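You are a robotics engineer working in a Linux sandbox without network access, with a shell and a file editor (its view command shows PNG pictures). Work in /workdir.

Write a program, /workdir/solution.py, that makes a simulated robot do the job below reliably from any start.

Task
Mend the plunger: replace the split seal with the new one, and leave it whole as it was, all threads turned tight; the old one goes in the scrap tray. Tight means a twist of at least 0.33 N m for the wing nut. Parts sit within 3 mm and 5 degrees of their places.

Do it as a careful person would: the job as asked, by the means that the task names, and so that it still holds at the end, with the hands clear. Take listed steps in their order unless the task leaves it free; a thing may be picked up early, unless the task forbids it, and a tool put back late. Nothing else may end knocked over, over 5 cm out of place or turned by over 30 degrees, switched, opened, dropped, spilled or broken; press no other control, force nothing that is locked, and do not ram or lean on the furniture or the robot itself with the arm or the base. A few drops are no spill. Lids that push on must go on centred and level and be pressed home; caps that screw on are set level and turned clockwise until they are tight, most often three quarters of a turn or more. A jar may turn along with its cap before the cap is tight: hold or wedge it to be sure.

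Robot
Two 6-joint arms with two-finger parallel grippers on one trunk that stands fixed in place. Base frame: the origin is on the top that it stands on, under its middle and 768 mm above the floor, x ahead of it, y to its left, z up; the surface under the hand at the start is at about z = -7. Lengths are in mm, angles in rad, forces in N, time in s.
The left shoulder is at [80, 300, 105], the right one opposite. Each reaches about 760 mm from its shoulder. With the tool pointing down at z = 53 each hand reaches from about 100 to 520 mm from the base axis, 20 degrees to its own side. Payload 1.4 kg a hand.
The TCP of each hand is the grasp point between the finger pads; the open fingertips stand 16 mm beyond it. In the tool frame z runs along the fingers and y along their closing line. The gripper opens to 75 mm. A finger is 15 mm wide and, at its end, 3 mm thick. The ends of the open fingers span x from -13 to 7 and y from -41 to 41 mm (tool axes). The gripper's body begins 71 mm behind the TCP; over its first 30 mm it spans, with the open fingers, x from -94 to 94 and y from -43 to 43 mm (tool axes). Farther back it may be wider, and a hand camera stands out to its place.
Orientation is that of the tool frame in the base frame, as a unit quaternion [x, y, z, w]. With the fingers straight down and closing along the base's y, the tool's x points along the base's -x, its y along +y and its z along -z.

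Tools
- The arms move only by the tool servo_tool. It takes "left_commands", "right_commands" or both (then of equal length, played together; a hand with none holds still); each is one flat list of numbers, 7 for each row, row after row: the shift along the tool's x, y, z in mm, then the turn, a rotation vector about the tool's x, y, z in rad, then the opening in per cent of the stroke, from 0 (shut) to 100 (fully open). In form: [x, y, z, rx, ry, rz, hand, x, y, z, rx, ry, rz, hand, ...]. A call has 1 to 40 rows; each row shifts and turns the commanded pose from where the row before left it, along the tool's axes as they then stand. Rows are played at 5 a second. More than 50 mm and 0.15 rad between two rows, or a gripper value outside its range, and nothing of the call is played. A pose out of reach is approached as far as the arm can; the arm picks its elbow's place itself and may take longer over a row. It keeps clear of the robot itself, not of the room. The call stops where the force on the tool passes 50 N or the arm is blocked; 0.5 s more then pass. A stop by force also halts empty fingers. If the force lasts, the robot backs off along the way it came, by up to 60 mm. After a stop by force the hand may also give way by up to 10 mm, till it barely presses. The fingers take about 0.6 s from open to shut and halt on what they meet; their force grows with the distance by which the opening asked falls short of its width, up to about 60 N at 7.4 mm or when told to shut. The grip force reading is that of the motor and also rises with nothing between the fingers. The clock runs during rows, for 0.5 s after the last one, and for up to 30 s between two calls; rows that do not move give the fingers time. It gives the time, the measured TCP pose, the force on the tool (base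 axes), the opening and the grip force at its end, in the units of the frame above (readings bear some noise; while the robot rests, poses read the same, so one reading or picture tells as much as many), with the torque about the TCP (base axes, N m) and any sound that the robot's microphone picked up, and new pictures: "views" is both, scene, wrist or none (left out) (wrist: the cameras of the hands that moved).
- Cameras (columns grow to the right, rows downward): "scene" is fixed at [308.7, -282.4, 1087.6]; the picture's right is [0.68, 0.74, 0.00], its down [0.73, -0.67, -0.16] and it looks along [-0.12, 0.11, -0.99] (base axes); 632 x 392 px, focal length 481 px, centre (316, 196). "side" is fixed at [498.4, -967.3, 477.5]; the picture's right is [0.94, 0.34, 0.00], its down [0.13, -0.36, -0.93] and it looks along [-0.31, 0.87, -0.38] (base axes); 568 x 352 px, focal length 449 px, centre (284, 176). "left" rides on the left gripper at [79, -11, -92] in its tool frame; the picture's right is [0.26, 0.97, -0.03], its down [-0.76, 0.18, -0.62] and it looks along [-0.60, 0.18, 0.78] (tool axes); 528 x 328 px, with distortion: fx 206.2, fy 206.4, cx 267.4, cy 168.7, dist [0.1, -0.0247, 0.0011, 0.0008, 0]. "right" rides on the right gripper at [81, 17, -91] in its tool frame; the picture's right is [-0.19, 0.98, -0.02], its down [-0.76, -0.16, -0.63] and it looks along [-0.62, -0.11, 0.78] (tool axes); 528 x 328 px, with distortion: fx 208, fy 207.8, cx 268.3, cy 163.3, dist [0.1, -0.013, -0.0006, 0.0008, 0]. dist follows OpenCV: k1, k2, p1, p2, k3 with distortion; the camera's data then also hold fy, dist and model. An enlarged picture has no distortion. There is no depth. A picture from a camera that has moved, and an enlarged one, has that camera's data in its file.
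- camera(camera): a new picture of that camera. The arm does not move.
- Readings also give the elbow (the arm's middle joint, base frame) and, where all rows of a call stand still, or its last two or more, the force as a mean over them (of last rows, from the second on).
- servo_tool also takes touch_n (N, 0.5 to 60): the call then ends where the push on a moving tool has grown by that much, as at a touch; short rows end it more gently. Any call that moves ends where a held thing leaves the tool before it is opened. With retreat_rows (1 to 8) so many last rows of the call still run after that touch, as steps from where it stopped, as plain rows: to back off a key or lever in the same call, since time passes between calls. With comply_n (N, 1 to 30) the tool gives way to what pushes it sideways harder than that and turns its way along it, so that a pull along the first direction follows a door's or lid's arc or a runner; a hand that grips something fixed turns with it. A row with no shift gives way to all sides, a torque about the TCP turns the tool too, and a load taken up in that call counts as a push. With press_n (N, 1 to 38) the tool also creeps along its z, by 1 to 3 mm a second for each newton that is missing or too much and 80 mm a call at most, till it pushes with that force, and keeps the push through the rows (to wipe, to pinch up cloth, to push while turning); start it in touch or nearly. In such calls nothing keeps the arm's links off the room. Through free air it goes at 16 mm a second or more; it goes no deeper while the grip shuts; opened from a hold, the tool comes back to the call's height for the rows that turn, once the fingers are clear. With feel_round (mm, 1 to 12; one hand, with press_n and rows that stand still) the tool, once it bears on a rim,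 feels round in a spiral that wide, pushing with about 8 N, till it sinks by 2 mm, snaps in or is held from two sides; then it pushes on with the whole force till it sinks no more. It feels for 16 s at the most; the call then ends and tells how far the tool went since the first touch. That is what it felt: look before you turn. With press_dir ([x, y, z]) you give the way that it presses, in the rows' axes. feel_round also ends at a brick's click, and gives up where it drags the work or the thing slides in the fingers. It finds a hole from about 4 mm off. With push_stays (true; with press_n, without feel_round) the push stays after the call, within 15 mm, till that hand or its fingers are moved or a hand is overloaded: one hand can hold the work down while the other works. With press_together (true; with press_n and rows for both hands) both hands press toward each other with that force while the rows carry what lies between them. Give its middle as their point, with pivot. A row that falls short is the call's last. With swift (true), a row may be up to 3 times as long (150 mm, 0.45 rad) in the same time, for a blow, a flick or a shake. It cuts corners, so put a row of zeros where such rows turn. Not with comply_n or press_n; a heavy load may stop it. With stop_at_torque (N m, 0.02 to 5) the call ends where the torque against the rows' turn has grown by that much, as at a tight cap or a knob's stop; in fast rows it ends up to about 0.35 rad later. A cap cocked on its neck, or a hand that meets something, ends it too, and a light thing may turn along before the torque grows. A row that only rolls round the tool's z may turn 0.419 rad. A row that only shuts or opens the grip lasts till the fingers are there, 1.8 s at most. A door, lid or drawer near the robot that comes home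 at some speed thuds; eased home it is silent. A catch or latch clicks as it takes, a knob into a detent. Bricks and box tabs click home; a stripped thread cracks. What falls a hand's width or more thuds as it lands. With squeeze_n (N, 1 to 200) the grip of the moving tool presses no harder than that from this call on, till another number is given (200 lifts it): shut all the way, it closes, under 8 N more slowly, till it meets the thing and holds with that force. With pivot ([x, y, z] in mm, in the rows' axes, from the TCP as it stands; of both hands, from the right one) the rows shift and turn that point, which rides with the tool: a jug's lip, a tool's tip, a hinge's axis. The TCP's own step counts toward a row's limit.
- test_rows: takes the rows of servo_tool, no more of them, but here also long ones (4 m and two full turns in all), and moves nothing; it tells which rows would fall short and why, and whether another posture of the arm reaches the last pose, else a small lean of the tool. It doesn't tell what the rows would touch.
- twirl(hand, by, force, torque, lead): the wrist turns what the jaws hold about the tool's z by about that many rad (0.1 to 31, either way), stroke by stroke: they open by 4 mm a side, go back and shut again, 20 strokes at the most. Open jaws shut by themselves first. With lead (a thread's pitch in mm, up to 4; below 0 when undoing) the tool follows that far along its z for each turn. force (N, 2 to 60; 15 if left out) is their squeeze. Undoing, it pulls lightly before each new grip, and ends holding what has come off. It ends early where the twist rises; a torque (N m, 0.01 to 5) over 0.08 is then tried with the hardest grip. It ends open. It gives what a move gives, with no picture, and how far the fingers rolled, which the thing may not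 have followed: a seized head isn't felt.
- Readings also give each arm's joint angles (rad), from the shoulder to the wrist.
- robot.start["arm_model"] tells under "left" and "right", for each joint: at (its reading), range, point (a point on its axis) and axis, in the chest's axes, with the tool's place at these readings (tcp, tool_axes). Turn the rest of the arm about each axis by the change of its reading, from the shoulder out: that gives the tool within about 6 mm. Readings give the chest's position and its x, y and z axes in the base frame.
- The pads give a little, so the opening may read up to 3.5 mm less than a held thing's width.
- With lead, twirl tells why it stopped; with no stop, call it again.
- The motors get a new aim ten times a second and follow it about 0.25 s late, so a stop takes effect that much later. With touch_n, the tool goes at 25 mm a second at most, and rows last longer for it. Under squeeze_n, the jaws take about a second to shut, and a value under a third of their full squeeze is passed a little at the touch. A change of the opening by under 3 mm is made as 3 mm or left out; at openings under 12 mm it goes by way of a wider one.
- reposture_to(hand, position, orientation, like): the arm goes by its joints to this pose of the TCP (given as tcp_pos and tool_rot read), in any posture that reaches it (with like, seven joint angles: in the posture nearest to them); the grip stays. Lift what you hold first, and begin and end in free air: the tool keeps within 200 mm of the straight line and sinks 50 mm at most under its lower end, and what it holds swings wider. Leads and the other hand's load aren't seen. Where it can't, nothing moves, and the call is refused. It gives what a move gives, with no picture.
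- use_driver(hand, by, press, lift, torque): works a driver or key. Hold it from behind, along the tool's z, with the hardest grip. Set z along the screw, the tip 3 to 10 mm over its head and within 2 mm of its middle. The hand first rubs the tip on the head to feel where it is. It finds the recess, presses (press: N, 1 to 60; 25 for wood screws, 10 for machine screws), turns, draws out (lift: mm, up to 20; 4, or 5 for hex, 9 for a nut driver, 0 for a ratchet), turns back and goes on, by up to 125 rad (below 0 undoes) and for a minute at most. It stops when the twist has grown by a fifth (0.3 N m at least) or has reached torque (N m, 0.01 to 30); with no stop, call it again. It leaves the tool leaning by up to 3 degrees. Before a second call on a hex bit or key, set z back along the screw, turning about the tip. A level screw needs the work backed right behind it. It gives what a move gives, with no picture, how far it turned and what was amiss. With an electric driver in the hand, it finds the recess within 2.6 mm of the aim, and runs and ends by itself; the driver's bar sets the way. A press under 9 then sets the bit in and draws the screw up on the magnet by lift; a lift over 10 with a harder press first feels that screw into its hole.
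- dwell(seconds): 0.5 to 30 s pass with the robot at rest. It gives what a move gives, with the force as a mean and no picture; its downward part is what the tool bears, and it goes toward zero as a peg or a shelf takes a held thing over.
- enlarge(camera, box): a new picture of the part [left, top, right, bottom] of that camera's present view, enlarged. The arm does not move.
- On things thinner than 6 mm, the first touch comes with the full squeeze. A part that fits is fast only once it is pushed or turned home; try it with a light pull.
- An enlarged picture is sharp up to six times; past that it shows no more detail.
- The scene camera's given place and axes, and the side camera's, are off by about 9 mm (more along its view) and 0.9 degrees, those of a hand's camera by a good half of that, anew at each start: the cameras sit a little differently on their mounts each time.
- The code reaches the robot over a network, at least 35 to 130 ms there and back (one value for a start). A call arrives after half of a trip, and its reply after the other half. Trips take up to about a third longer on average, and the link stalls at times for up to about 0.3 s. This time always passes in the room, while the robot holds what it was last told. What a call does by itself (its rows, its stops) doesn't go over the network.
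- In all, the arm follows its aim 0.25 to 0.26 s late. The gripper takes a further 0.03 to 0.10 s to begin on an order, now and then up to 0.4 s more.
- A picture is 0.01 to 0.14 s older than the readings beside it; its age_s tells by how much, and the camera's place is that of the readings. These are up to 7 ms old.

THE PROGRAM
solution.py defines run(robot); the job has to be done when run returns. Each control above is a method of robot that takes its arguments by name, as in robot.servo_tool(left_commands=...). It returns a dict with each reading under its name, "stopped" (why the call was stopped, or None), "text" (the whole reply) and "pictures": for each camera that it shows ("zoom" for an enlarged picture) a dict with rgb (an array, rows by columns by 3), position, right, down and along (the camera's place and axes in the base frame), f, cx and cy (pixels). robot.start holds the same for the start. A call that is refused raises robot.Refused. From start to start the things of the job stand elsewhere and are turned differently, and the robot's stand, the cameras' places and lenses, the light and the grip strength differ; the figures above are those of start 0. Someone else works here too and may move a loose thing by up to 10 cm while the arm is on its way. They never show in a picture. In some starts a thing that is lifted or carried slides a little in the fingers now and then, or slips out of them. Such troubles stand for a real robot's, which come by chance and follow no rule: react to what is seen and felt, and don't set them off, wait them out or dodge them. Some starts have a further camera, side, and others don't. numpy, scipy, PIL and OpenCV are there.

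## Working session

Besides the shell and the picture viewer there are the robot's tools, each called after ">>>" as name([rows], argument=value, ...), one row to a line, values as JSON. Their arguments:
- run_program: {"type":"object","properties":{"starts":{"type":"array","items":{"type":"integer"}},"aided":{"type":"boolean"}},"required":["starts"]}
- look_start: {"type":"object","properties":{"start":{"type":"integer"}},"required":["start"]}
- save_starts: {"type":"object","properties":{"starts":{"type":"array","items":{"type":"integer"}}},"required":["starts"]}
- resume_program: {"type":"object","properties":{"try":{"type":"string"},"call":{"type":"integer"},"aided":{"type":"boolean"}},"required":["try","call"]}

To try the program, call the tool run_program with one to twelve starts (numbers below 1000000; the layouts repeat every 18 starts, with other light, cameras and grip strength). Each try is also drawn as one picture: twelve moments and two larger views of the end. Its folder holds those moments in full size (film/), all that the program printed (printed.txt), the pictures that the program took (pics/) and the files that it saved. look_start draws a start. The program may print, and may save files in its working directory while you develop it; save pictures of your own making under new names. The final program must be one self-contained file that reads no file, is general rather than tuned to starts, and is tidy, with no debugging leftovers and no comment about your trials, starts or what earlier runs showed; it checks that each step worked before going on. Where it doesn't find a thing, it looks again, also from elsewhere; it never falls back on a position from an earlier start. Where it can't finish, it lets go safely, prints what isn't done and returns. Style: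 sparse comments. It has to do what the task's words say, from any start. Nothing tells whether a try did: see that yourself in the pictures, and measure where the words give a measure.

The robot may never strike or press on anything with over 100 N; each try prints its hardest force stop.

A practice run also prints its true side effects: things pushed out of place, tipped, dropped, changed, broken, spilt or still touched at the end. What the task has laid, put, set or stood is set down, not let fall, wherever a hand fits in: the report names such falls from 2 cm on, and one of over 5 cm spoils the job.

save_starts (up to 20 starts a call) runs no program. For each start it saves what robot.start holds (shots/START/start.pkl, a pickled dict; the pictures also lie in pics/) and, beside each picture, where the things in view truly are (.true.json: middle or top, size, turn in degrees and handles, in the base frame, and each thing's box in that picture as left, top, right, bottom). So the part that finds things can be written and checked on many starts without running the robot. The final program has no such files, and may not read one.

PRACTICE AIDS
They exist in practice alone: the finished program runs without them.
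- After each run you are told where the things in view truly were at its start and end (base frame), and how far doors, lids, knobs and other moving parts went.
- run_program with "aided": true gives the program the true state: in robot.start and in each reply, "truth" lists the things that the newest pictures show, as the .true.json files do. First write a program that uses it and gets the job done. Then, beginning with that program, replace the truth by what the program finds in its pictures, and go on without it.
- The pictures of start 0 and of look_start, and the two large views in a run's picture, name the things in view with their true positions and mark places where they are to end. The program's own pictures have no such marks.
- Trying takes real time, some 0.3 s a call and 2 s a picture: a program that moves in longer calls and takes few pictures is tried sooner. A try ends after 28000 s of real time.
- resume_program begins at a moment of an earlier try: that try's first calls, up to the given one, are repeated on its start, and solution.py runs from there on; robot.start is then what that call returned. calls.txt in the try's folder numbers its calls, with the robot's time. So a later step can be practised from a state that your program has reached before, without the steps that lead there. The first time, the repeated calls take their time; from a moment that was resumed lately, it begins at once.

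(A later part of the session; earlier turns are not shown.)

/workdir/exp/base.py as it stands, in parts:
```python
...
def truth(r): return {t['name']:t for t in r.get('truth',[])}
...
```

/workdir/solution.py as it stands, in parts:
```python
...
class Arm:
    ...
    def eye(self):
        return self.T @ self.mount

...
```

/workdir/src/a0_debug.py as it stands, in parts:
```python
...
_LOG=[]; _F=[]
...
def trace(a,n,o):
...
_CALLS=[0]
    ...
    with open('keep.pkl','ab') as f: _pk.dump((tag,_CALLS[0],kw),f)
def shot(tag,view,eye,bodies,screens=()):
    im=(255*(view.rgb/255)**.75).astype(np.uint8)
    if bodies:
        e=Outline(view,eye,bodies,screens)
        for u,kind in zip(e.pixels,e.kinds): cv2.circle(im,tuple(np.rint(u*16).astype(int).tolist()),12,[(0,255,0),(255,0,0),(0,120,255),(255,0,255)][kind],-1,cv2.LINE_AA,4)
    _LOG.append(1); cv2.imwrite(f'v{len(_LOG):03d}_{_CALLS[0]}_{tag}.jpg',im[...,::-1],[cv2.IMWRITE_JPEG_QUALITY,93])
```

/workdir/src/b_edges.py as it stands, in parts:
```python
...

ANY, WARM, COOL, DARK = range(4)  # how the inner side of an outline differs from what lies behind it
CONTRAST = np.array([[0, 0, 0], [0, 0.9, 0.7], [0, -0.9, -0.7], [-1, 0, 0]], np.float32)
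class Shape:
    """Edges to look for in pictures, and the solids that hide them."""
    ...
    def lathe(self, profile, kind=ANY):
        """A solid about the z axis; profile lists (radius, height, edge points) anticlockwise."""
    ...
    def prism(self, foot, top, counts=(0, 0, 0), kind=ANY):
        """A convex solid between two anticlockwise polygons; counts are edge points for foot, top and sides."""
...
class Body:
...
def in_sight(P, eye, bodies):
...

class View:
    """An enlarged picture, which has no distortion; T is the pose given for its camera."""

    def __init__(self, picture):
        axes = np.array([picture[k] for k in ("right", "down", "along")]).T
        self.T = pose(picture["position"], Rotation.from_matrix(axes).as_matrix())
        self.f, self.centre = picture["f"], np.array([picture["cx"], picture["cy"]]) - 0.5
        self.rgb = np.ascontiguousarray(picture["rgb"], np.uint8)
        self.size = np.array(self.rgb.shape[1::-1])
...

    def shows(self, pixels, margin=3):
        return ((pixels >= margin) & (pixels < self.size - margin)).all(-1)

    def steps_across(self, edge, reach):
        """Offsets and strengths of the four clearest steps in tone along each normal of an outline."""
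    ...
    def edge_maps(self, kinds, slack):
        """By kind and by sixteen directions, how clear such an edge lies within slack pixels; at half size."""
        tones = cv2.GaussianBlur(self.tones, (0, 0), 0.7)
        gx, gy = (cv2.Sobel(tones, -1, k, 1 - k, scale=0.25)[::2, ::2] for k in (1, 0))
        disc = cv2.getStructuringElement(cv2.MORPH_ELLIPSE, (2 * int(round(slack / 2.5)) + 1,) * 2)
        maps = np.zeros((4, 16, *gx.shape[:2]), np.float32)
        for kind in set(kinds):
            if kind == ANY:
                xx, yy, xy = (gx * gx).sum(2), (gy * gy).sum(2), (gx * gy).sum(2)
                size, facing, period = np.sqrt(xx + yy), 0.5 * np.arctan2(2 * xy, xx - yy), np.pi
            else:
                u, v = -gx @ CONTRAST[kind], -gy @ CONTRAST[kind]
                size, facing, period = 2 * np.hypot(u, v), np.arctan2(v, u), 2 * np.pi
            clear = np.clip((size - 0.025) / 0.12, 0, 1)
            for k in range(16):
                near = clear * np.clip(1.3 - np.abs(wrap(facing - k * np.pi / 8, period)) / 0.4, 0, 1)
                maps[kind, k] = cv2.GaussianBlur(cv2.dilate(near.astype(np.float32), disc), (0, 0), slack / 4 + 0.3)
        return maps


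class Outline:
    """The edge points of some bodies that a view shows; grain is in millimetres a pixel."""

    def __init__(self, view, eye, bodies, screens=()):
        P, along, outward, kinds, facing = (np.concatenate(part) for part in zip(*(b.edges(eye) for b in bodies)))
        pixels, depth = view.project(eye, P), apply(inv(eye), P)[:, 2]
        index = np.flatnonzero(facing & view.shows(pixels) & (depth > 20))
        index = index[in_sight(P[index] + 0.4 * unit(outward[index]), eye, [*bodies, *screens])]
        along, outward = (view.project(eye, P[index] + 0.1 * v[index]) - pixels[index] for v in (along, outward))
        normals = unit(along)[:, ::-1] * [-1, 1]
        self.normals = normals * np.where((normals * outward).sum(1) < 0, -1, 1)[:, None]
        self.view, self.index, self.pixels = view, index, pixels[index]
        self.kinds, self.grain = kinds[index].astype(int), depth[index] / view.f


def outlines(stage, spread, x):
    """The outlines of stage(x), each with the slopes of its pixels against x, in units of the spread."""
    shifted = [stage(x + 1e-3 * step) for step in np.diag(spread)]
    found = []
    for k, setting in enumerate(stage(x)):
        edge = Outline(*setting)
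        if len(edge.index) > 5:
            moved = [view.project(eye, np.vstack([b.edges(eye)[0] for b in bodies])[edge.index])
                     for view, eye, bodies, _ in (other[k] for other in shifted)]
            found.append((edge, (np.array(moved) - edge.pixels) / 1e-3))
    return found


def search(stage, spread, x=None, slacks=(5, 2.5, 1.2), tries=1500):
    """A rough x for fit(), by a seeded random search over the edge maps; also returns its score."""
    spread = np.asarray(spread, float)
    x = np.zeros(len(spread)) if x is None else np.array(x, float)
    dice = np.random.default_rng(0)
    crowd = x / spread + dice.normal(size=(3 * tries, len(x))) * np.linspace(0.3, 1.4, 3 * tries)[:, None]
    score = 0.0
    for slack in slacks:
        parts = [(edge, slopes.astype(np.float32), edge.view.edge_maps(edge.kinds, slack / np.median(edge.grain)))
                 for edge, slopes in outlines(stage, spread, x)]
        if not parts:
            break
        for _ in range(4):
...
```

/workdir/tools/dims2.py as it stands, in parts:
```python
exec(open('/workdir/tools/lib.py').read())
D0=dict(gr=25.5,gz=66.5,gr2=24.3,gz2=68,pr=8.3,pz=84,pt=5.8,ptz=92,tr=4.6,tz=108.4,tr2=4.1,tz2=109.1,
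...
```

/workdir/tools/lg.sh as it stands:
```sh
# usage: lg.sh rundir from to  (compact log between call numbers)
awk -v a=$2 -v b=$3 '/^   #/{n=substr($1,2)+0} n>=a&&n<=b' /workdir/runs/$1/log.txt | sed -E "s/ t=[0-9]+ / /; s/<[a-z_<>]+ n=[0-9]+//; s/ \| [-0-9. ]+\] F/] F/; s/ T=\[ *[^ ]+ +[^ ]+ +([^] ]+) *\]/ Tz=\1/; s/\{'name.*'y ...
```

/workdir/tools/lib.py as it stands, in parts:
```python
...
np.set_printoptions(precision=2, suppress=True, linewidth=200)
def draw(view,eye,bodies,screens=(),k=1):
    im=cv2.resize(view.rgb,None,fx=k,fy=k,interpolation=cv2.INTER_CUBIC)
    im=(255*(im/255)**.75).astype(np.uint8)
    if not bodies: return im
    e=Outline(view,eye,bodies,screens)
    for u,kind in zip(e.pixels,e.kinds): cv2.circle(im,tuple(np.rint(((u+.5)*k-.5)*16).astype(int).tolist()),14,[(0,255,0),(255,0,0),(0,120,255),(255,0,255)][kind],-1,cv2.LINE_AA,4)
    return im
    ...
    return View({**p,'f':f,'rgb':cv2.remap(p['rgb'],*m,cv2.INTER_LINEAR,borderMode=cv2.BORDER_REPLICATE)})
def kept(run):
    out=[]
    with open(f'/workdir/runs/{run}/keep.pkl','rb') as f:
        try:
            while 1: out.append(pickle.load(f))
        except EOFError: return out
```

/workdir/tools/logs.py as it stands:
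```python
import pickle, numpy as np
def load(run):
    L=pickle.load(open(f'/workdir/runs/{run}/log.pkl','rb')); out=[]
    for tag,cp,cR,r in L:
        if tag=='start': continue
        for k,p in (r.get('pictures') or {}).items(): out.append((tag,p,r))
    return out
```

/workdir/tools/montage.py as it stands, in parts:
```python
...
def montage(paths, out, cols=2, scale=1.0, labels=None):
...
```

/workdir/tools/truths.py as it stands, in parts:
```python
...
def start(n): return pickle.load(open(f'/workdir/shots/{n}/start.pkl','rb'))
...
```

View /workdir/view/m.png

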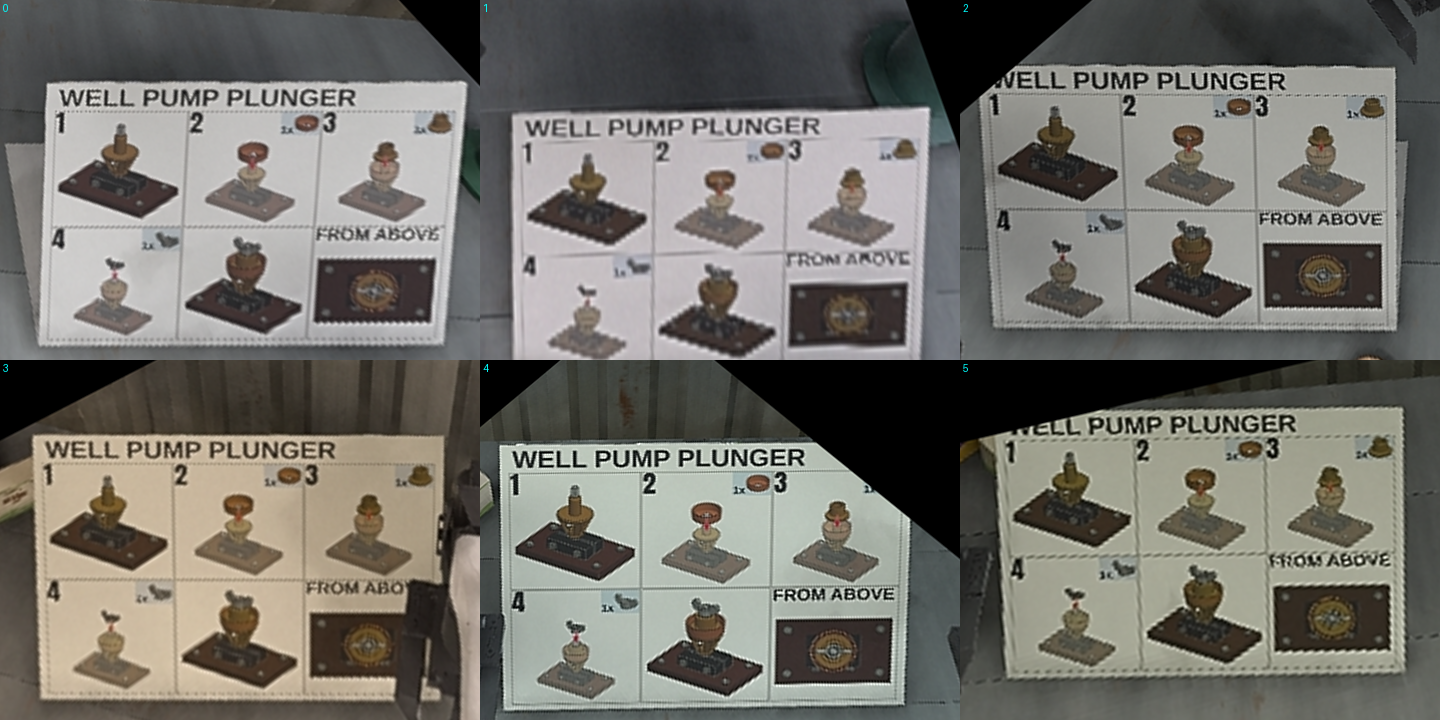

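```bash
cd /workdir && cp -r src src_old && cat > src/a_math.py <<'EOF'
"""Mend the plunger: wing nut and follower off, split seal to the tray, new seal, follower and nut on."""

import itertools

import cv2
import numpy as np
from scipy.optimize import least_squares
from scipy.spatial import ConvexHull
from scipy.spatial.transform import Rotation

X, Y, Z = np.eye(3)
DEG = np.pi / 180


class Trouble(Exception):
    """A step did not work."""


# ---------------------------------------------------------------- geometry

def unit(v):
    return v / (np.linalg.norm(v, axis=-1, keepdims=True) + 1e-12)


def norm(v):
    return float(np.linalg.norm(v))


def wrap(angle, period=2 * np.pi):
    return (angle + period / 2) % period - period / 2


def rot(v):
    return Rotation.from_rotvec(v).as_matrix()


def rotvec(R):
    return Rotation.from_matrix(R[:3, :3]).as_rotvec()


def pose(p=(0, 0, 0), R=np.eye(3)):
    T = np.tile(np.eye(4), np.shape(R)[:-2] + (1, 1))
    T[..., :3, :3], T[..., :3, 3] = R, p
    return T


def spin(angle):
    return pose(R=rot(Z * angle))


def about(p, turn):
    """The motion that turns by one or many rotation vectors about the point p."""
    return pose(p, rot(turn)) @ pose(-p)


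def inv(T):
    return pose(-T[:3, :3].T @ T[:3, 3], T[:3, :3].T)


def apply(T, P):
    return np.asarray(P) @ T[:3, :3].T + T[:3, 3]


def nudge(T, d):
    """Shift T by d[:3] and turn it about its own origin by d[3:], both in the outer axes."""
    d = np.r_[d, np.zeros(6 - len(d))]
    return pose(T[:3, 3] + d[:3], rot(d[3:]) @ T[:3, :3])


def gap(A, B):
    """The nudge that takes A to B."""
    return np.r_[B[:3, 3] - A[:3, 3], rotvec(B[:3, :3] @ A[:3, :3].T)]


def heading(T):
    return np.arctan2(T[1, 0], T[0, 0])


def slope(T):
    return np.arccos(np.clip(T[2, 2], -1, 1))


def swing(a, b):
    """The shortest rotation vector from direction a to direction b."""
    c = np.cross(a, b)
    return unit(c) * np.arctan2(norm(c), a @ b)


def levelled(T):
    return nudge(T, np.r_[0, 0, 0, swing(T[:3, 2], Z)])


def between(A, B, step, turn):
    """Poses along the straight way from A to B, B included."""
    d = gap(A, B)
    n = int(max(norm(d[:3]) / step, norm(d[3:]) / turn)) + 1
    return [nudge(A, d * (k + 1) / n) for k in range(n)]


def rings(*circles, count=12):
    """Points on circles about the z axis, each given as (radius, height)."""
    a = np.arange(count) * 2 * np.pi / count
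    return np.vstack([np.c_[r * np.cos(a), r * np.sin(a), z + 0 * a] for r, z in circles])


def evolve(merit, crowd, rounds, tries=1500):
    """A seeded random search for the highest merit; returns the last crowd, best first, and its best merit."""
    dice = np.random.default_rng(0)
    for _ in range(rounds):
        merits = merit(crowd)
        elite = crowd[np.argsort(-merits)[:50]]
        a, b, c = elite[dice.integers(50, size=(3, tries))]
        crowd = np.vstack([elite, a + (b - c) * dice.uniform(0.1, 0.9, (tries, 1))])
    return crowd, float(merits.max())


def scatter(x, count=4500):
    return x + np.random.default_rng(0).normal(size=(count, len(x))) * np.linspace(0.3, 1.4, count)[:, None]
EOF
python3 - <<'EOF'
s=open('/workdir/src_old/b_edges.py').read()
head=s[:s.index('class View:')].replace("ANY, WARM, COOL, DARK = range(4)","UNSEEN = 0.35  # what an edge point out of sight scores\nANY, WARM, COOL, DARK = range(4)")
mid=s[s.index('    def shows(self'):s.index('class Outline:')].replace("        return maps\n","        maps[..., self.hidden[::2, ::2]] = UNSEEN\n        return maps\n")
open('/workdir/src/b_edges.py','w').write(head+'''def camera_pose(picture):
    axes = np.array([picture[k] for k in ("right", "down", "along")]).T
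    return pose(picture["position"], Rotation.from_matrix(axes).as_matrix())


class View:
    """An enlarged picture, which has no distortion; screens are bodies that may hide others in it."""

    def __init__(self, picture, eye, screens=()):
        self.eye, self.screens = eye, list(screens)
        self.f, self.centre = picture["f"], np.array([picture["cx"], picture["cy"]]) - 0.5
        self.rgb = np.ascontiguousarray(picture["rgb"], np.uint8)
        self.size = np.array(self.rgb.shape[1::-1])
        self.hidden = np.zeros(self.rgb.shape[:2], bool)
        r, g, b = cv2.split(np.log(cv2.GaussianBlur(self.rgb.astype(np.float32), (0, 0), 0.8) + 40))
        self.tones = cv2.merge([(r + g + b) / 3, r - g, (r + g) / 2 - b])

    def project(self, P):
        local = apply(inv(self.eye), P)
        return self.centre + self.f * local[..., :2] / np.maximum(local[..., 2:], 1)

    def grain(self, P):
        """Millimetres a pixel at these points."""
        return apply(inv(self.eye), P)[..., 2] / self.f

    def on_level(self, pixels, z):
        flat = (np.asarray(pixels, float) - self.centre) / self.f
        rays = np.concatenate([flat, np.ones_like(flat[..., :1])], -1) @ self.eye[:3, :3].T
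        return self.eye[:3, 3] + rays * (z - self.eye[2, 3]) / np.minimum(rays[..., 2:], -1e-3)

    def ground(self, z):
        return self.on_level(np.dstack(np.meshgrid(*map(np.arange, self.size))), z)

    def covered(self, clouds):
        """The pixels that the convex hulls of these point clouds cover."""
        mask = np.zeros(self.hidden.shape, np.uint8)
        for P in clouds:
            P = P[self.grain(P) * self.f > 10]
            if len(P):
                cv2.fillConvexPoly(mask, cv2.convexHull(np.rint(self.project(P)).astype(np.int32)), 1)
        return mask > 0

'''+mid+'''class Outline:
    """The edge points of some bodies that a view shows."""

    def __init__(self, view, bodies):
        P, along, outward, kinds, facing = map(np.concatenate, zip(*(body.edges(view.eye) for body in bodies)))
        pixels, grain = view.project(P), view.grain(P)
        index = np.flatnonzero(facing & view.shows(pixels) & (grain * view.f > 20))
        index = index[in_sight(P[index] + 0.4 * unit(outward[index]), view.eye, [*bodies, *view.screens])]
        along, outward = (view.project(P[index] + 0.1 * v[index]) - pixels[index] for v in (along, outward))
        normals = unit(along)[:, ::-1] * [-1, 1]
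        self.normals = normals * np.where((normals * outward).sum(1) < 0, -1, 1)[:, None]
        self.sectors = np.rint(np.arctan2(self.normals[:, 1], self.normals[:, 0]) * 8 / np.pi).astype(int) % 16
        self.view, self.index, self.points, self.pixels = view, index, P[index], pixels[index]
        self.kinds, self.grain = kinds[index].astype(int), grain[index]

    def share_met(self, within=0.5):
        """The share of the points that have an edge within so many millimetres."""
        if len(self.index) < 12:
            return 0.0
        width = np.maximum(within / self.grain, 1.2)
        offsets, strength = self.view.steps_across(self, int(width.max()) + 2)
        return float(((np.abs(offsets) < width[:, None]) & (strength > 0.045)).any(1).mean())


def sweep(view, choices, reach, slack):
    """Slide each choice of bodies over the picture; lists (score, its number, its level shift), best first."""
    edges = [(k, edge) for k, edge in enumerate(Outline(view, bodies) for bodies in choices) if len(edge.index) > 12]
    if not edges:
        return []
    grain = np.median(edges[0][1].grain)
    n = int(reach / grain / 2) + 1
    maps = view.edge_maps(np.concatenate([edge.kinds for _, edge in edges]), slack / grain)
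    maps = np.pad(maps, [(0, 0), (0, 0), (n, n), (n, n)], constant_values=UNSEEN)
    found = []
    for k, edge in edges:
        total = sum(maps[kind, sector, v:v + 2 * n + 1, u:u + 2 * n + 1]
                    for kind, sector, (u, v) in zip(edge.kinds, edge.sectors, np.rint(edge.pixels / 2).astype(int)))
        _, score, _, cell = cv2.minMaxLoc(total)
        middle = np.median(edge.points, axis=0)
        there = view.on_level(view.project(middle) + 2 * (np.array(cell) - n), middle[2])
        found.append((score / len(edge.index), k, there - middle))
    return sorted(found, key=lambda entry: -entry[0])


def outlines(views, build, spread, x):
    """The outlines of build(x), each with the slopes of its pixels against x, in units of the spread."""
    bodies, shifted = build(x), [build(x + 1e-3 * step) for step in np.diag(spread)]
    found = []
    for view in views:
        edge = Outline(view, bodies)
        if len(edge.index) > 5:
            moved = [np.vstack([body.edges(view.eye)[0] for body in other])[edge.index] for other in shifted]
            found.append((edge, (view.project(moved) - edge.pixels) / 1e-3))
    return found


def search(view, build, spread, slacks=(5, 2.5, 1.2)):
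    """A rough x for fit()."""
    spread = np.asarray(spread, float)
    x = np.zeros(len(spread))
    crowd = scatter(x)
    for slack in slacks:
        for edge, slopes in outlines([view], build, spread, x):
            maps = view.edge_maps(edge.kinds, slack / np.median(edge.grain))
            rows, columns = maps.shape[2:]
            pixels, slopes = edge.pixels.astype(np.float32), slopes.astype(np.float32)

            def merit(tried):
                steps = (tried - x / spread).astype(np.float32)
                u, v = ((pixels[:, k] + steps @ slopes[..., k] + 1).astype(np.int32) >> 1 for k in (0, 1))
                inside = (u >= 0) & (u < columns) & (v >= 0) & (v < rows)
                cells = ((edge.kinds * 16 + edge.sectors) * rows + v) * columns + u
                return np.where(inside, maps.take(cells, mode="clip"), UNSEEN).mean(1) - 0.002 * (tried ** 2).sum(1)

            crowd, _ = evolve(merit, crowd, 4)
            x = crowd[0] * spread
    return x


def fit(views, build, spread, x, reaches=(1.6, 0.9, 0.5)):
    """Refine x, which lies about zero with the given spread, till the bodies build(x) lie on the pictures' edges."""
    spread, x = np.asarray(spread, float), np.array(x, float)
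    for reach in reaches:
        parts = []
        for edge, slopes in outlines(views, build, spread, x):
            width = np.maximum(reach / edge.grain, 1.2 + min(reach, 2))
            parts.append(((slopes * edge.normals).sum(2).T, width, *edge.view.steps_across(edge, int(width.max()) + 2)))
        if not parts:
            break
        slopes, width, offsets, strength = map(np.concatenate, zip(*parts))
        strength = strength / (strength + 0.1)
        step, rows = np.zeros(len(x)), np.arange(len(width))
        for narrowing in (1, 1, 1, 0.8, 0.8, 0.6, 0.6, 0.6):
            misses = offsets - (slopes @ step)[:, None]
            trust = strength / (1 + (misses / (0.7 * narrowing * width[:, None])) ** 2) ** 2
            pick = trust.argmax(1)
            weight = trust[rows, pick] / (0.7 * width) ** 2
            step = np.linalg.solve(slopes.T @ (slopes * weight[:, None]) + np.eye(len(x)),
                                   slopes.T @ (weight * offsets[rows, pick]) - x / spread)
        x += step * spread
    return x


def locate(views, build, spread, slacks=(5, 2.5, 1.2), within=0.5):
    """The x for which build(x) suits the views best, and the share of its edges that the first view bears out."""
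    x = fit(views, build, spread, search(views[0], build, spread, slacks), within * np.array([3.2, 1.8, 1]))
    return x, Outline(views[0], build(x)).share_met(within)
''')
EOF
cat > src/c_shapes.py <<'EOF'


# ---------------------------------------------------------------- the things, at a nominal size

OBLONG = np.array([[1, 1, 1], [-1, 1, 1], [-1, -1, 1], [1, -1, 1.0]])
TIP = 16.0
STROKE = 75.0
STUD_TOP = 109.0
PITCH = 1.5
# z, back, front and thickness, in tool axes
FINGER = [(-45.3, -50.3, 6.85, 21.4), (-11.1, -25.2, 6.5, 7.6), (2.6, -16.5, 6.5, 5.15), (15, -5.3, 6.75, 2.7),
          (TIP, -3.9, 6.3, 2.55)]
WING = np.array([(8, 0, 2), (16.7, 0, 4.7), (21.95, 0, 12.2), (21.3, 0, 16.1), (19.55, 0, 18.85), (13, 0, 19.05),
                 (8, 0, 9)])


def block(length, width, low, high):
    return np.vstack([OBLONG * [length / 2, width / 2, z] for z in (low, high)])


def stand_shape():
    shape = Shape().prism(OBLONG * [68.85, 41.9, 1.7], OBLONG * [68.85, 41.9, 10.5], (24, 24, 0), WARM)
    head = apply(spin(90 * DEG), rings((6.15, 0), count=6))
    for bolt in OBLONG * [55.7, 28.85, 0]:
        shape.prism(bolt + head + 12 * Z, bolt + head + 15.3 * Z, (3, 3, 0), COOL)
    shape.prism(OBLONG * [31.6, 20.9, 11], OBLONG * [31.6, 20.9, 27.7], (8, 8, 0), COOL)
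    return shape.lathe([(0, 28, 0), (10, 28, 0), (11, 41, 0), (25.2, 63, 0), (25.2, 66.2, 48), (23.5, 68, 0),
                        (8.5, 68, 0), (8.5, 83.6, 0), (5.4, 91.8, 0), (5.4, 108.1, 12), (4.65, STUD_TOP, 16),
                        (0, STUD_TOP, 0)])


def nut_shape():
    shape = Shape().lathe([(5.65, 0.35, 0), (10.2, 0.35, 24), (10.2, 10.7, 32), (9.5, 11.6, 0), (6.75, 11.6, 20),
                           (5.65, 10.35, 20)])
    for flip in ([1, 1, 1], [-1, -1, 1]):
        shape.prism((WING + 2.45 * Y) * flip, (WING - 2.45 * Y) * flip, (4, 4, 3))
    return shape


def finger_shape(side):
    shape = Shape()
    cuts = [np.array([[back, 0, z], [front, 0, z], [front, side * thick, z], [back, side * thick, z]])[::side]
            for z, back, front, thick in FINGER]
    for foot, top, counts in zip(cuts, cuts[1:], [(0, 0, 12), (0, 0, 14), (0, 0, 12), (0, 4, 3)]):
        shape.prism(foot, top, counts, DARK)
    return shape


STAND = stand_shape()
NUT = nut_shape()
SEAL = Shape().lathe([(9.05, 0, 0), (26.7, 1.8, 40), (27.8, 16.1, 60), (25.3, 16.1, 60), (23.9, 3.45, 0),
                      (9.05, 3.45, 28)])
FOLLOWER = Shape().lathe([(9.1, 0, 0), (22.85, 0, 0), (22.85, 4.05, 60), (14.95, 6, 0), (14.95, 24.05, 40),
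                          (14, 25.5, 0), (10.25, 25.5, 28), (9.1, 23.3, 28)])
TRAY = Shape().prism(OBLONG * [60, 49, 2], OBLONG * [64, 53, 25], (16, 16, 0), WARM)
FINGERS = {side: finger_shape(side) for side in (1, -1)}


def fingers(T, width):
    return [Body(shape, T @ pose(side * width / 2 * Y)) for side, shape in FINGERS.items()]
EOF
cat > src/d_arm.py <<'EOF'


# ---------------------------------------------------------------- the arms

JOINTS = [0, 1, 3, 4, 5, 6]
DOWN = np.diag([-1.0, 1, -1])
# balls (x, y, z, radius) that cover the gripper's body, its camera and the wrist, in tool axes
HAND = [(x, y, -86, 15) for x in (-79, -44, -9) for y in (-30, 30)] + [
    (80, 13, -91, 21), (80, -13, -91, 21), (35, 0, -112, 18), (-44, 0, -130, 42), (-65, 0, -172, 50),
    (-50, 0, -235, 50)]


class Chain:
    """The kinematics of one arm, for one posture or many."""

    def __init__(self, start, side):
        model, chest = start["arm_model"][side], np.array(start["chest position"])
        self.at, self.limits = np.array(model["at"])[JOINTS], np.array(model["range"])[JOINTS].T
        self.points, self.axes = np.array(model["point"])[JOINTS] + chest, unit(np.array(model["axis"])[JOINTS])
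        self.home = pose(model["tcp"] + chest, Rotation.from_matrix(np.array(model["tool_axes"]).T).as_matrix())
        self.foot = self.points[0] * [1, 1, 0]
        self.crosses = np.cross(np.eye(3), self.axes[:, None])

    def links(self, q):
        """How each link has moved from the model's posture."""
        angles = (q - self.at)[..., None, None]
        R = np.eye(3) + np.sin(angles) * self.crosses + (1 - np.cos(angles)) * (self.crosses @ self.crosses)
        moves = pose(self.points - (R @ self.points[..., None])[..., 0], R)
        for k in range(1, 6):
            moves[..., k, :, :] = moves[..., k - 1, :, :] @ moves[..., k, :, :]
        return moves

    def tool(self, q):
        return self.links(q)[..., 5, :, :] @ self.home

    def bearing(self, p):
        return np.arctan2(p[..., 1] - self.foot[1], p[..., 0] - self.foot[0])

    def solve(self, T):
        """Joint angles for a tool pose, regardless of their limits; NaN where it is out of reach."""
        pitch_axis, side_axis, roll_axis = self.axes[3:]
        wrist = self.points[5] + roll_axis * ((self.points[4] - self.points[5]) @ roll_axis)
        corners = (np.vstack([self.points[1:4], wrist]) - self.foot) @ (np.cross(pitch_axis, Z) + 1j * Z)
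        upper, fore, hand = np.diff(corners)
        motion = T @ inv(self.home)
        there = motion[..., :3, :3] @ wrist + motion[..., :3, 3]
        slew = self.bearing(there) - self.bearing(self.foot + np.cross(pitch_axis, Z))
        before = np.array([side_axis, pitch_axis, np.cross(side_axis, pitch_axis)])
        after = np.array([side_axis, np.cross(roll_axis, side_axis), roll_axis]).T
        R = before @ rot(-slew[..., None] * Z) @ motion[..., :3, :3] @ after
        pitch, roll = np.arctan2(R[..., 0, 2], R[..., 2, 2]), np.arctan2(R[..., 1, 0], R[..., 1, 1])
        side = np.arcsin(pitch_axis @ roll_axis) - np.arcsin(np.clip(R[..., 1, 2], -1, 1))
        span = (np.linalg.norm((there - self.foot)[..., :2], axis=-1) + 1j * there[..., 2]
                - hand * np.exp(-1j * pitch) - corners[0])
        cosine = (abs(span) ** 2 - abs(upper) ** 2 - abs(fore) ** 2) / (2 * abs(upper * fore))
        elbow = np.arccos(np.where(abs(cosine) < 1, cosine, np.nan)) - np.angle(upper / fore)
        shoulder = np.angle((upper + fore * np.exp(-1j * np.nan_to_num(elbow))) / span)
        q = self.at + np.stack([slew, shoulder, elbow, pitch - shoulder - elbow, side, roll], -1)
        q[..., 5] = wrap(q[..., 5])
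        return q


class Arm:
    """One arm, moved in true poses: its joints truly stand at their readings plus the offsets."""

    def __init__(self, robot, side):
        self.robot, self.side, self.chain = robot, side, Chain(robot.start, side)
        self.foot, self.offsets = self.chain.foot, np.zeros(6)
        self.take(robot.start)
        self.aim, self.opening = self.read, self.width
        self.mount = inv(self.read) @ camera_pose(robot.start["pictures"][side])

    def take(self, reply):
        def get(name):
            return np.array(reply[f"{self.side}_{name}"], float)
        self.reply = reply
        self.read = pose(get("tcp_pos"), Rotation.from_quat(get("tool_rot")).as_matrix())
        self.q = self.chain.solve(self.read)
        if np.isnan(self.q).any():
            self.q = get("joint angles")[JOINTS]
        self.width, self.force, self.torque = float(get("width")), get("wrist_force"), get("torque")

    def true(self, q):
        return self.chain.tool(q + self.offsets)

    @property
    def T(self):
        return self.true(self.q)

    @property
    def goal(self):
        q = self.chain.solve(self.aim)
        return self.T if np.isnan(q).any() else self.true(q)

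    def joints(self, T):
        return self.chain.solve(np.asarray(T)) - self.offsets

    def reaches(self, T):
        q, (low, high) = self.joints(T), self.chain.limits
        return ((q > low + [0.03, 0.03, 0.45, 0.03, 0.03, 0.03]) & (q < high - 0.03)).all(-1)

    def radius(self, p):
        return norm((p - self.foot)[:2])

    def upright(self, p, roll=0.0):
        """The tool pointing down with its tips at p, rolled from the line that leads away from the arm's foot."""
        return pose(p + TIP * Z, rot(Z * (self.chain.bearing(p) + roll)) @ DOWN)

    def roll(self, T):
        return wrap(heading(levelled(T @ pose(R=DOWN))) - self.chain.bearing(T[:3, 3]))

    def eased(self, T):
        """T, leaning outwards about the fingertips as little as the arm needs."""
        tips = apply(T, TIP * Z)
        axis = unit(np.cross(tips - self.foot, Z))
        leaning = about(tips, np.arange(85)[:, None] * DEG * axis) @ T
        return leaning[self.reaches(leaning).argmax()]

    def balls(self, q, width, load=()):
        """Centres and radii of balls that cover the arm and the points that it carries, for each posture."""
        local = [(x, side * (width + thick) / 2, min(z, TIP - thick / 2), thick / 2) for side in (1, -1)
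                 for z, back, front, thick in FINGER for x in np.linspace(back + thick / 2, front - thick / 2, 3)]
        local = np.array(local + HAND + [(*p, 0) for p in load])
        moves = self.chain.links(np.atleast_2d(q) + self.offsets)
        tool = moves[:, 5] @ self.chain.home
        hand = local[:, :3] @ tool[:, :3, :3].swapaxes(1, 2) + tool[:, None, :3, 3]
        joints = (moves[..., :3, :3] @ self.chain.points[..., None])[..., 0] + moves[..., :3, 3]
        limbs = [np.linspace(joints[:, k], joints[:, k + 1], 5, endpoint=False, axis=1) for k in (1, 2)]
        return np.concatenate([hand, *limbs], 1), np.r_[local[:, 3], np.full(5, 40), np.full(5, 50)]

    def rows(self, aims):
        """Rows for poses as the arm reads them, and the poses that the rounded rows lead to."""
        rows, ends = [], [self.aim]
        for aim in aims:
            step = inv(ends[-1]) @ aim
            shift, turn = step[:3, 3].round(1), rotvec(step).round(3)
            rows.append([*shift, *turn, np.clip(self.opening / STROKE * 100, 0, 100)])
            ends.append(ends[-1] @ pose(shift, rot(turn)))
        return {f"{self.side}_commands": np.ravel(rows).tolist()}, ends[-1]

    def hindrance(self, postures):
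        """The robot's own objection to these postures, if it has one."""
        aims = self.chain.tool(np.asarray(postures))
        text = self.robot.test_rows(**self.rows(aims[::-1][::len(aims) // 40 + 1][::-1])[0])["text"]
        return text if "short" in text else None

    def send(self, aims, **options):
        """Play poses as the arm reads them. Returns why the arm did not get through, if it did not."""
        aims = [T for A, B in zip([self.aim, *aims], aims) for T in between(A, B, 45, 0.145)]
        for k in range(0, len(aims), 40):
            commands, end = self.rows(aims[k:k + 40])
            self.take(self.robot.servo_tool(**commands, **options))
            self.aim = end
            trace(self, len(aims), options)  # DEBUG
            short = "out of reach" in self.reply["text"] and norm(gap(self.aim, self.read)[:3]) > 3
            if self.reply["stopped"] or short:
                self.aim = self.read
                return self.reply["stopped"] or "out of reach"
        return None

    def follow(self, poses, **options):
        postures, (low, high) = self.joints(poses), self.chain.limits
        if not ((postures > low - 0.2) & (postures < high + 0.2)).all():
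            raise Trouble("the arm cannot reach")
        return self.send(self.chain.tool(np.clip(postures, low + 0.01, high - 0.01)), **options)

    def move(self, T, step=10.0, turn=0.12, **options):
        return self.follow([self.eased(way) for way in between(self.goal, T, step, turn)], **options)

    def resync(self, share=1.0):
        """In free air, count what sag and friction leave of the way as a lasting offset of the commands."""
        self.aim = nudge(self.aim, share * gap(self.aim, self.read) * [1, 1, 1, 0.5, 0.5, 0.5])

    def settle(self, T, within=0.7):
        T = self.eased(T)
        self.move(T)
        taken = np.zeros(3)
        for _ in range(6):
            miss = gap(self.T, T)[:3]
            taken += miss
            if norm(miss * [1, 1, 0.7]) < within or norm(taken) > 9:
                break
            self.resync(0.8)
            self.move(T)
        return gap(self.T, T)[:3]

    def jaws(self, opening, **options):
        self.opening = opening
        self.send([self.aim] * 2, **options)
EOF
python3 - <<'EOF'
s=open('/workdir/src/a0_debug.py').read()
s=s[:s.index('def shot(')]+'''def draw(view,bodies=(),k=1,clouds=()):
    im=(255*(cv2.resize(view.rgb,None,fx=k,fy=k,interpolation=cv2.INTER_CUBIC)/255)**.75).astype(np.uint8)
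    if bodies:
        e=Outline(view,bodies)
        for u,kind in zip(e.pixels,e.kinds): cv2.circle(im,tuple(np.rint(((u+.5)*k-.5)*16).astype(int).tolist()),12,[(0,255,0),(255,0,0),(0,120,255),(255,0,255)][kind],-1,cv2.LINE_AA,4)
    for P in clouds: cv2.polylines(im,[cv2.convexHull(np.rint(view.project(P)*k).astype(np.int32))],True,(0,255,255),1)
    return im
def shot(tag,view,bodies=(),clouds=()):
    _LOG.append(1); cv2.imwrite(f'v{len(_LOG):03d}_{_CALLS[0]}_{tag.replace(" ","")}.jpg',draw(view,bodies,1,clouds)[...,::-1],[cv2.IMWRITE_JPEG_QUALITY,90])
'''
open('/workdir/src/a0_debug.py','w').write(s)
s=open('/workdir/tools/lib.py').read()
open('/workdir/tools/lib.py','w').write(s[:s.index('def draw(')]+s[s.index('def kept('):]+'''class Fake:
    def __init__(s,n): s.start=start(n)
''')
EOF
export OMP_NUM_THREADS=1; python3 -W error - <<'EOF'
import warnings; warnings.simplefilter('ignore',ResourceWarning)
exec(open('/workdir/tools/lib.py').read())
rng=np.random.default_rng(0); worst=0
for n in range(36):
  for side in ('left','right'):
    a=Arm(Fake(n),side); q=np.array([0,.4,1.6,.9,1.57,0])+rng.uniform(-1,1,(200,6))*[1.4,.5,.8,.6,.6,2]
    T=a.chain.tool(q); q2=a.chain.solve(T); e=np.abs(a.chain.tool(q2)-T)[:,:3,3].max(); worst=max(worst,e)
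    d=np.abs(a.q-np.array(a.reply[side+'_joint angles'])[JOINTS]).max()
    if d>.006 or abs(a.read[0,3]-397)>10: print(n,side,a.read[:3,3],a.q,d,e)
print(worst); t=time.time()
for r in (130,200,300,350,450,500,550,590,650,700):
    print(r,[ (round(slope(T@pose(R=DOWN))/DEG) if a.reaches(T) else None) for z in (10,60,110,145,170) for roll in (0,1.57) for T in [a.eased(a.upright(a.foot+[r,0,z],roll))]])
print((time.time()-t)/100)
EOF
```

```text
3 left [307.4 297.4 118. ] [0.01 0.08 1.77 1.3  1.57 0.01] 0.001959120746974685 1092.0648044681627
8 left [305.8 297.2 124.9] [0.01 0.08 1.74 1.33 1.57 0.  ] 0.0025425474919072927 1062.8608480122316
11 right [ 305.5 -297.1  125.6] [0.01 0.09 1.73 1.34 1.57 0.01] 0.0011330094920207305 0.0429563963813564
21 left [307.3 297.2 118.1] [0.01 0.08 1.77 1.3  1.57 0.01] 0.0019590752528246824 1165.2032435044348
22 right [ 386.2 -220.7  124.6] [0.21 0.45 1.28 1.44 1.56 0.21] 0.0017351744018705428 0.01858271744100648
26 left [306.1 296.8 124.9] [0.01 0.08 1.74 1.33 1.57 0.01] 0.001333097081730239 1011.7469947540822
29 right [ 496.6 -296.8  169.4] [0.01 0.39 1.2  1.08 1.57 0.  ] 0.0024924830649295515 0.06215452429222523
1297.8962231967391
130 [0, 0, 0, 0, 0, 0, 3, 11, 14, 23]
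200 [0, 0, 0, 0, 0, 0, 0, 0, 5, 7]
300 [0, 0, 0, 0, 0, 0, 0, 0, 6, 4]
350 [0, 0, 0, 0, 0, 0, 4, 1, 9, 5]
450 [0, 0, 4, 0, 10, 4, 15, 9, 19, 13]
500 [9, 0, 13, 5, 19, 10, 24, 15, 27, 18]
550 [20, 10, 24, 14, 29, 19, 33, 24, 36, 27]
590 [28, 19, 32, 23, 37, 27, 41, 31, 43, 34]
650 [41, 32, 45, 35, 49, 40, 52, 43, 55, 46]
700 [53, 44, 56, 47, 60, 51, 63, 54, 66, 57]
0.0004472017288208008
```

```bash
cd /workdir && export OMP_NUM_THREADS=1; python3 - <<'EOF'
exec(open('/workdir/tools/lib.py').read())
m=start(3)['arm_model']['left']; print(m['axis'],m['range'])
EOF
```

```text
[[0.0, 0.0, -1.0], [0.0082, 1.0, 0.0], [0.0, 0.0, 0.0], [0.0082, 1.0, 0.0], [0.0082, 1.0, 0.0], [0.9999, -0.0082, -0.0095], [0.0095, 0.0021, 1.0]] [[-2.58309, 3.01942], [-1.53589, 2.05949], [0.0, 0.0], [0.03491, 3.05433], [-1.53589, 1.53589], [0.03491, 3.10669], [-2.05949, 2.05949]]
```

```bash
cd /workdir && export OMP_NUM_THREADS=1; cat > tools/sub.py <<'EOF'
def sub(f,old,new,n=1):
    f='/workdir/src/'+f if '/' not in f else f
    s=open(f).read(); assert s.count(old)>=1,('missing',f,old[:60]); assert n==0 or s.count(old)==n,('count',s.count(old),f,old[:60]); open(f,'w').write(s.replace(old,new))
def swap(f,a,b,new):
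    """replace from marker a up to (not incl.) marker b"""
    f='/workdir/src/'+f if '/' not in f else f
    s=open(f).read(); i=s.index(a); j=s.index(b,i+1) if b else len(s); open(f,'w').write(s[:i]+new+s[j:])
EOF
python3 - <<'EOF'
exec(open('/workdir/tools/sub.py').read())
swap('d_arm.py','        self.at, self.limits =','        self.home =','''        self.signs = np.array([model["axis"][0][2] if k in (0, 5, 6) else 1 for k in JOINTS])
        self.at = np.array(model["at"])[JOINTS] * self.signs
        self.limits = np.sort(np.array(model["range"])[JOINTS].T * self.signs, axis=0)
        self.points = np.array(model["point"])[JOINTS] + chest
        self.axes = unit(np.array(model["axis"])[JOINTS]) * self.signs[:, None]
''')
sub('d_arm.py','get("joint angles")[JOINTS]','get("joint angles")[JOINTS] * self.chain.signs')
exec(open('/workdir/tools/lib.py').read())
rng=np.random.default_rng(0); worst=0
for n in range(36):
  for side in ('left','right'):
    a=Arm(Fake(n),side); q=np.array([0,.4,1.6,.9,1.57*a.chain.signs[4],0])+rng.uniform(-1,1,(200,6))*[1.4,.5,.8,.6,.6,2]
    T=a.chain.tool(q); q2=a.chain.solve(T); e=np.abs(a.chain.tool(q2)-T)[:,:3,3].max(); worst=max(worst,e)
print(worst)
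acc=[]
for n,c in ((1,[(47,83),(467,81),(446,350),(38,345)]),(14,[(33,75),(443,75),(441,340),(40,338)]),(9,[(35,45),(444,48),(446,316),(44,319)])):
    t=truth(n)['leaflet']; p=start(n)['pictures']['scene']; v=View(p,camera_pose(p)); w,dp,h=t['size']
    P=pose(t['centre'],rot(Z*DEG*t['yaw'])); u,k=np.meshgrid(np.linspace(-.6,.6,480),np.linspace(.6,-.6,360))
    px=v.project(apply(P,np.stack([u*w,k*dp,k*h],-1))); im=cv2.remap(v.tones[...,0],px.astype(np.float32),None,cv2.INTER_CUBIC)
    im=cv2.warpPerspective(im,cv2.getPerspectiveTransform(np.float32(c),np.float32([(0,0),(360,0),(360,240),(0,240)])),(360,240))
    im=cv2.resize(im,(18,12),interpolation=cv2.INTER_AREA); lo,hi=np.percentile(im,[2,92]); acc.append((im-lo)/(hi-lo))
for r in np.clip(np.median(acc,0)*9,0,9).round().astype(int): print(''.join(map(str,r)))
EOF
```

```text
0.06386458832685094
867776677777788999
898888799986799977
898699898888898988
984399996699995899
810136986699985899
985227975469975489
899988999899778788
899997996699888888
999899994499201006
998699841379203206
985579841116322237
998788888678888877
```

```bash
cd /workdir
cat > src/f_scene.py <<'EOF'


# ---------------------------------------------------------------- the scene camera

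# the shades of the leaflet's print from its top down, 0 for ink to 9 for paper
PRINT = np.pad([list(map(int, row)) for row in """
867776677777788999 898888799986799977 898699898888898988 984399996699995899 810136986699985899 985227975469975489
899988999899778788 899997996699888888 999899994499201006 998699841379203206 985579841116322237 998788888678888877
""".split()], 1, constant_values=2)


def zoom(robot, camera, eye, points=None, pad=0.0, screens=()):
    """An enlarged picture of these points with pad millimetres around them, or of the whole view."""
    lens = robot.start["pictures"][camera]
    size = np.array(np.shape(lens["rgb"])[1::-1])
    low, high = 0 * size, size
    if points is not None:
        local = apply(inv(eye), points)
        depth = np.maximum(local[:, 2:], 20)
        pixels, room = local[:, :2] / depth * lens["f"] + [lens["cx"], lens["cy"]], pad * lens["f"] / depth
        low, high = np.clip((pixels - room).min(0), 0, size - 50), np.clip((pixels + room).max(0), 50, size)
    reply = robot.enlarge(camera=camera, box=[int(v) for v in (*low, *high)])
    return View(reply["pictures"]["zoom"], eye, screens)


def blur(image, sigma):
    return cv2.GaussianBlur(image.astype(np.float32), (0, 0), max(sigma, 0.3))


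def disc(radius):
    return cv2.getStructuringElement(cv2.MORPH_ELLIPSE, (2 * max(int(round(radius)), 1) + 1,) * 2)


def peaks(image, least, apart):
    """The pixels of an image's local maxima, highest first."""
    v, u = np.nonzero((image > least) & (image == cv2.dilate(image, disc(apart))))
    return np.c_[u, v][np.argsort(-image[v, u])]


def find_leaflet(view, level):
    """The corners of the leaning leaflet and its stand, or None."""
    grain = view.grain(view.on_level(view.centre, level + 120))
    rows, columns = (np.ravel(k).astype(np.float32) for k in np.indices(PRINT.shape))
    across, up, shades = (columns - 9.5) / 18, (12.5 - rows) / 12, np.ravel(PRINT).astype(np.float32)
    usual, spread = np.array([415, 0.41, 255]), np.array([35, 0.025, 22])

    def sheets(crowd):
        x, y, yaw, width, run, height = crowd.T
        c, s = width * np.cos(yaw), width * np.sin(yaw)
        return np.c_[x, y, level + 0 * x], np.c_[c, s, 0 * x], np.c_[-s * run, c * run, height]

    def likeness(crowd, image):
        foot, side, rise = sheets(crowd)
        axes = np.stack([foot - view.eye[:3, 3], side, rise], 1) @ view.eye[:3, :3]
        u, v, w = (axes[..., k].astype(np.float32) @ np.array([1 + 0 * up, across, up]) for k in range(3))
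        found = cv2.remap(image, *((view.f * c / w + middle).astype(np.float32) for c, middle in zip((u, v), view.centre)),
                          cv2.INTER_NEAREST, borderValue=0)
        seen = (found != 0).astype(np.float32)
        n = seen.sum(1) + 1e-3
        mean, shade = found.sum(1) / n, seen @ shades / n
        spreads = ((found ** 2).sum(1) / n - mean ** 2 + 0.005) * (seen @ shades ** 2 / n - shade ** 2 + 0.5)
        return ((found @ shades / n - mean * shade) / np.sqrt(spreads) * (n / len(shades)) ** 0.3
                - 0.004 * (((crowd[:, 3:] - usual) / spread) ** 2).sum(1))

    dice = np.random.default_rng(0)
    feet = view.on_level(dice.uniform(0, view.size, (80000, 2)), level)
    crowd = np.c_[feet[:, :2], dice.uniform(-np.pi, np.pi, len(feet)), dice.normal(usual, spread / 2, (len(feet), 3))]
    for sigma, rounds in ((14, 2), (8, 14)):
        image = np.where(view.hidden, np.float32(0), blur(view.tones[..., 0], sigma / grain))
        crowd, score = evolve(lambda tried: np.concatenate([likeness(part, image) for part in np.array_split(tried, 20)]),
                              crowd, rounds)
        best = crowd[:1]
        crowd = np.repeat(crowd[:50], 200, 0) + dice.normal(0, [12, 12, 0.07, *spread / 2], (10000, 6))
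    foot, side, rise = (v[0] for v in sheets(best))
    say('leaflet', score, best[0])  # DEBUG
    if score < 0.45:
        return None
    return np.array([foot + a * side + b for a in (-0.5, 0.5) for b in (0, rise, rise * [1.15, 1.15, 0])])
EOF
cat > tools/t7.py <<'EOF'
exec(open('/workdir/tools/lib.py').read())
say=lambda *a: print(*a,end=' ')
def whole(n):
    R=Fake(n); p=R.start['pictures']['scene']; v=View(p,camera_pose(p)); m=np.zeros(v.hidden.shape,np.uint8)
    for side in ('left','right'):
        a=Arm(R,side); (C,),r=a.balls(a.q,a.width)
        for c,rr in zip(C,r): cv2.circle(m,tuple(np.rint(v.project(c)).astype(int).tolist()),int((rr+15)/v.grain(c)),1,-1)
    v.hidden=m>0; G=v.ground(0); mid=(np.abs(G[...,0]-250)<200)&(np.abs(G[...,1])<350)&~v.hidden
    v.tones-=np.median(v.tones[mid],0); return v
if __name__=='__main__':
  ims=[]
  for n in range(36):
    v=whole(n); t=time.time(); print(n,end=' '); L=find_leaflet(v,-4); print(round(time.time()-t,1))
    v.rgb=v.rgb.copy(); v.rgb[v.hidden]//=2; ims.append(cv2.resize(draw(v,clouds=[] if L is None else [L]),None,fx=.5,fy=.5,interpolation=cv2.INTER_AREA))
  montage(ims,'view/m.png',6)
EOF
export OMP_NUM_THREADS=1; python3 tools/t7.py | sed -E 's/([0-9]\.[0-9]{2})[0-9]+/\1/g; s/ +/ /g; s/leaflet//' | awk '{printf "%s:%s(%ss) ", $1,$2,$NF}'
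```

```text
0:0.81(0.3s) 1:0.84(0.3s) 2:0.79(0.3s) 3:0.67(0.3s) 4:0.67(0.3s) 5:0.81(0.2s) 6:0.76(0.3s) 7:0.61(0.3s) 8:0.67(0.3s) 9:0.86(0.3s) 10:0.85(0.2s) 11:0.84(0.2s) 12:0.82(0.2s) 13:0.81(0.2s) 14:0.83(0.2s) 15:0.68(0.2s) 16:0.84(0.3s) 17:0.85(0.3s) 18:0.85(0.3s) 19:0.86(0.3s) 20:0.77(0.3s) 21:0.75(0.3s) 22:0.56(0.3s) 23:0.83(0.3s) 24:0.83(0.3s) 25:0.75(0.3s) 26:0.66(0.3s) 27:0.86(0.3s) 28:0.85(0.3s) 29:0.40(0.3s) 30:0.82(0.3s) 31:0.83(0.3s) 32:0.75(0.3s) 33:0.75(0.3s) 34:0.85(0.2s) 35:0.87(0.2s) 
```

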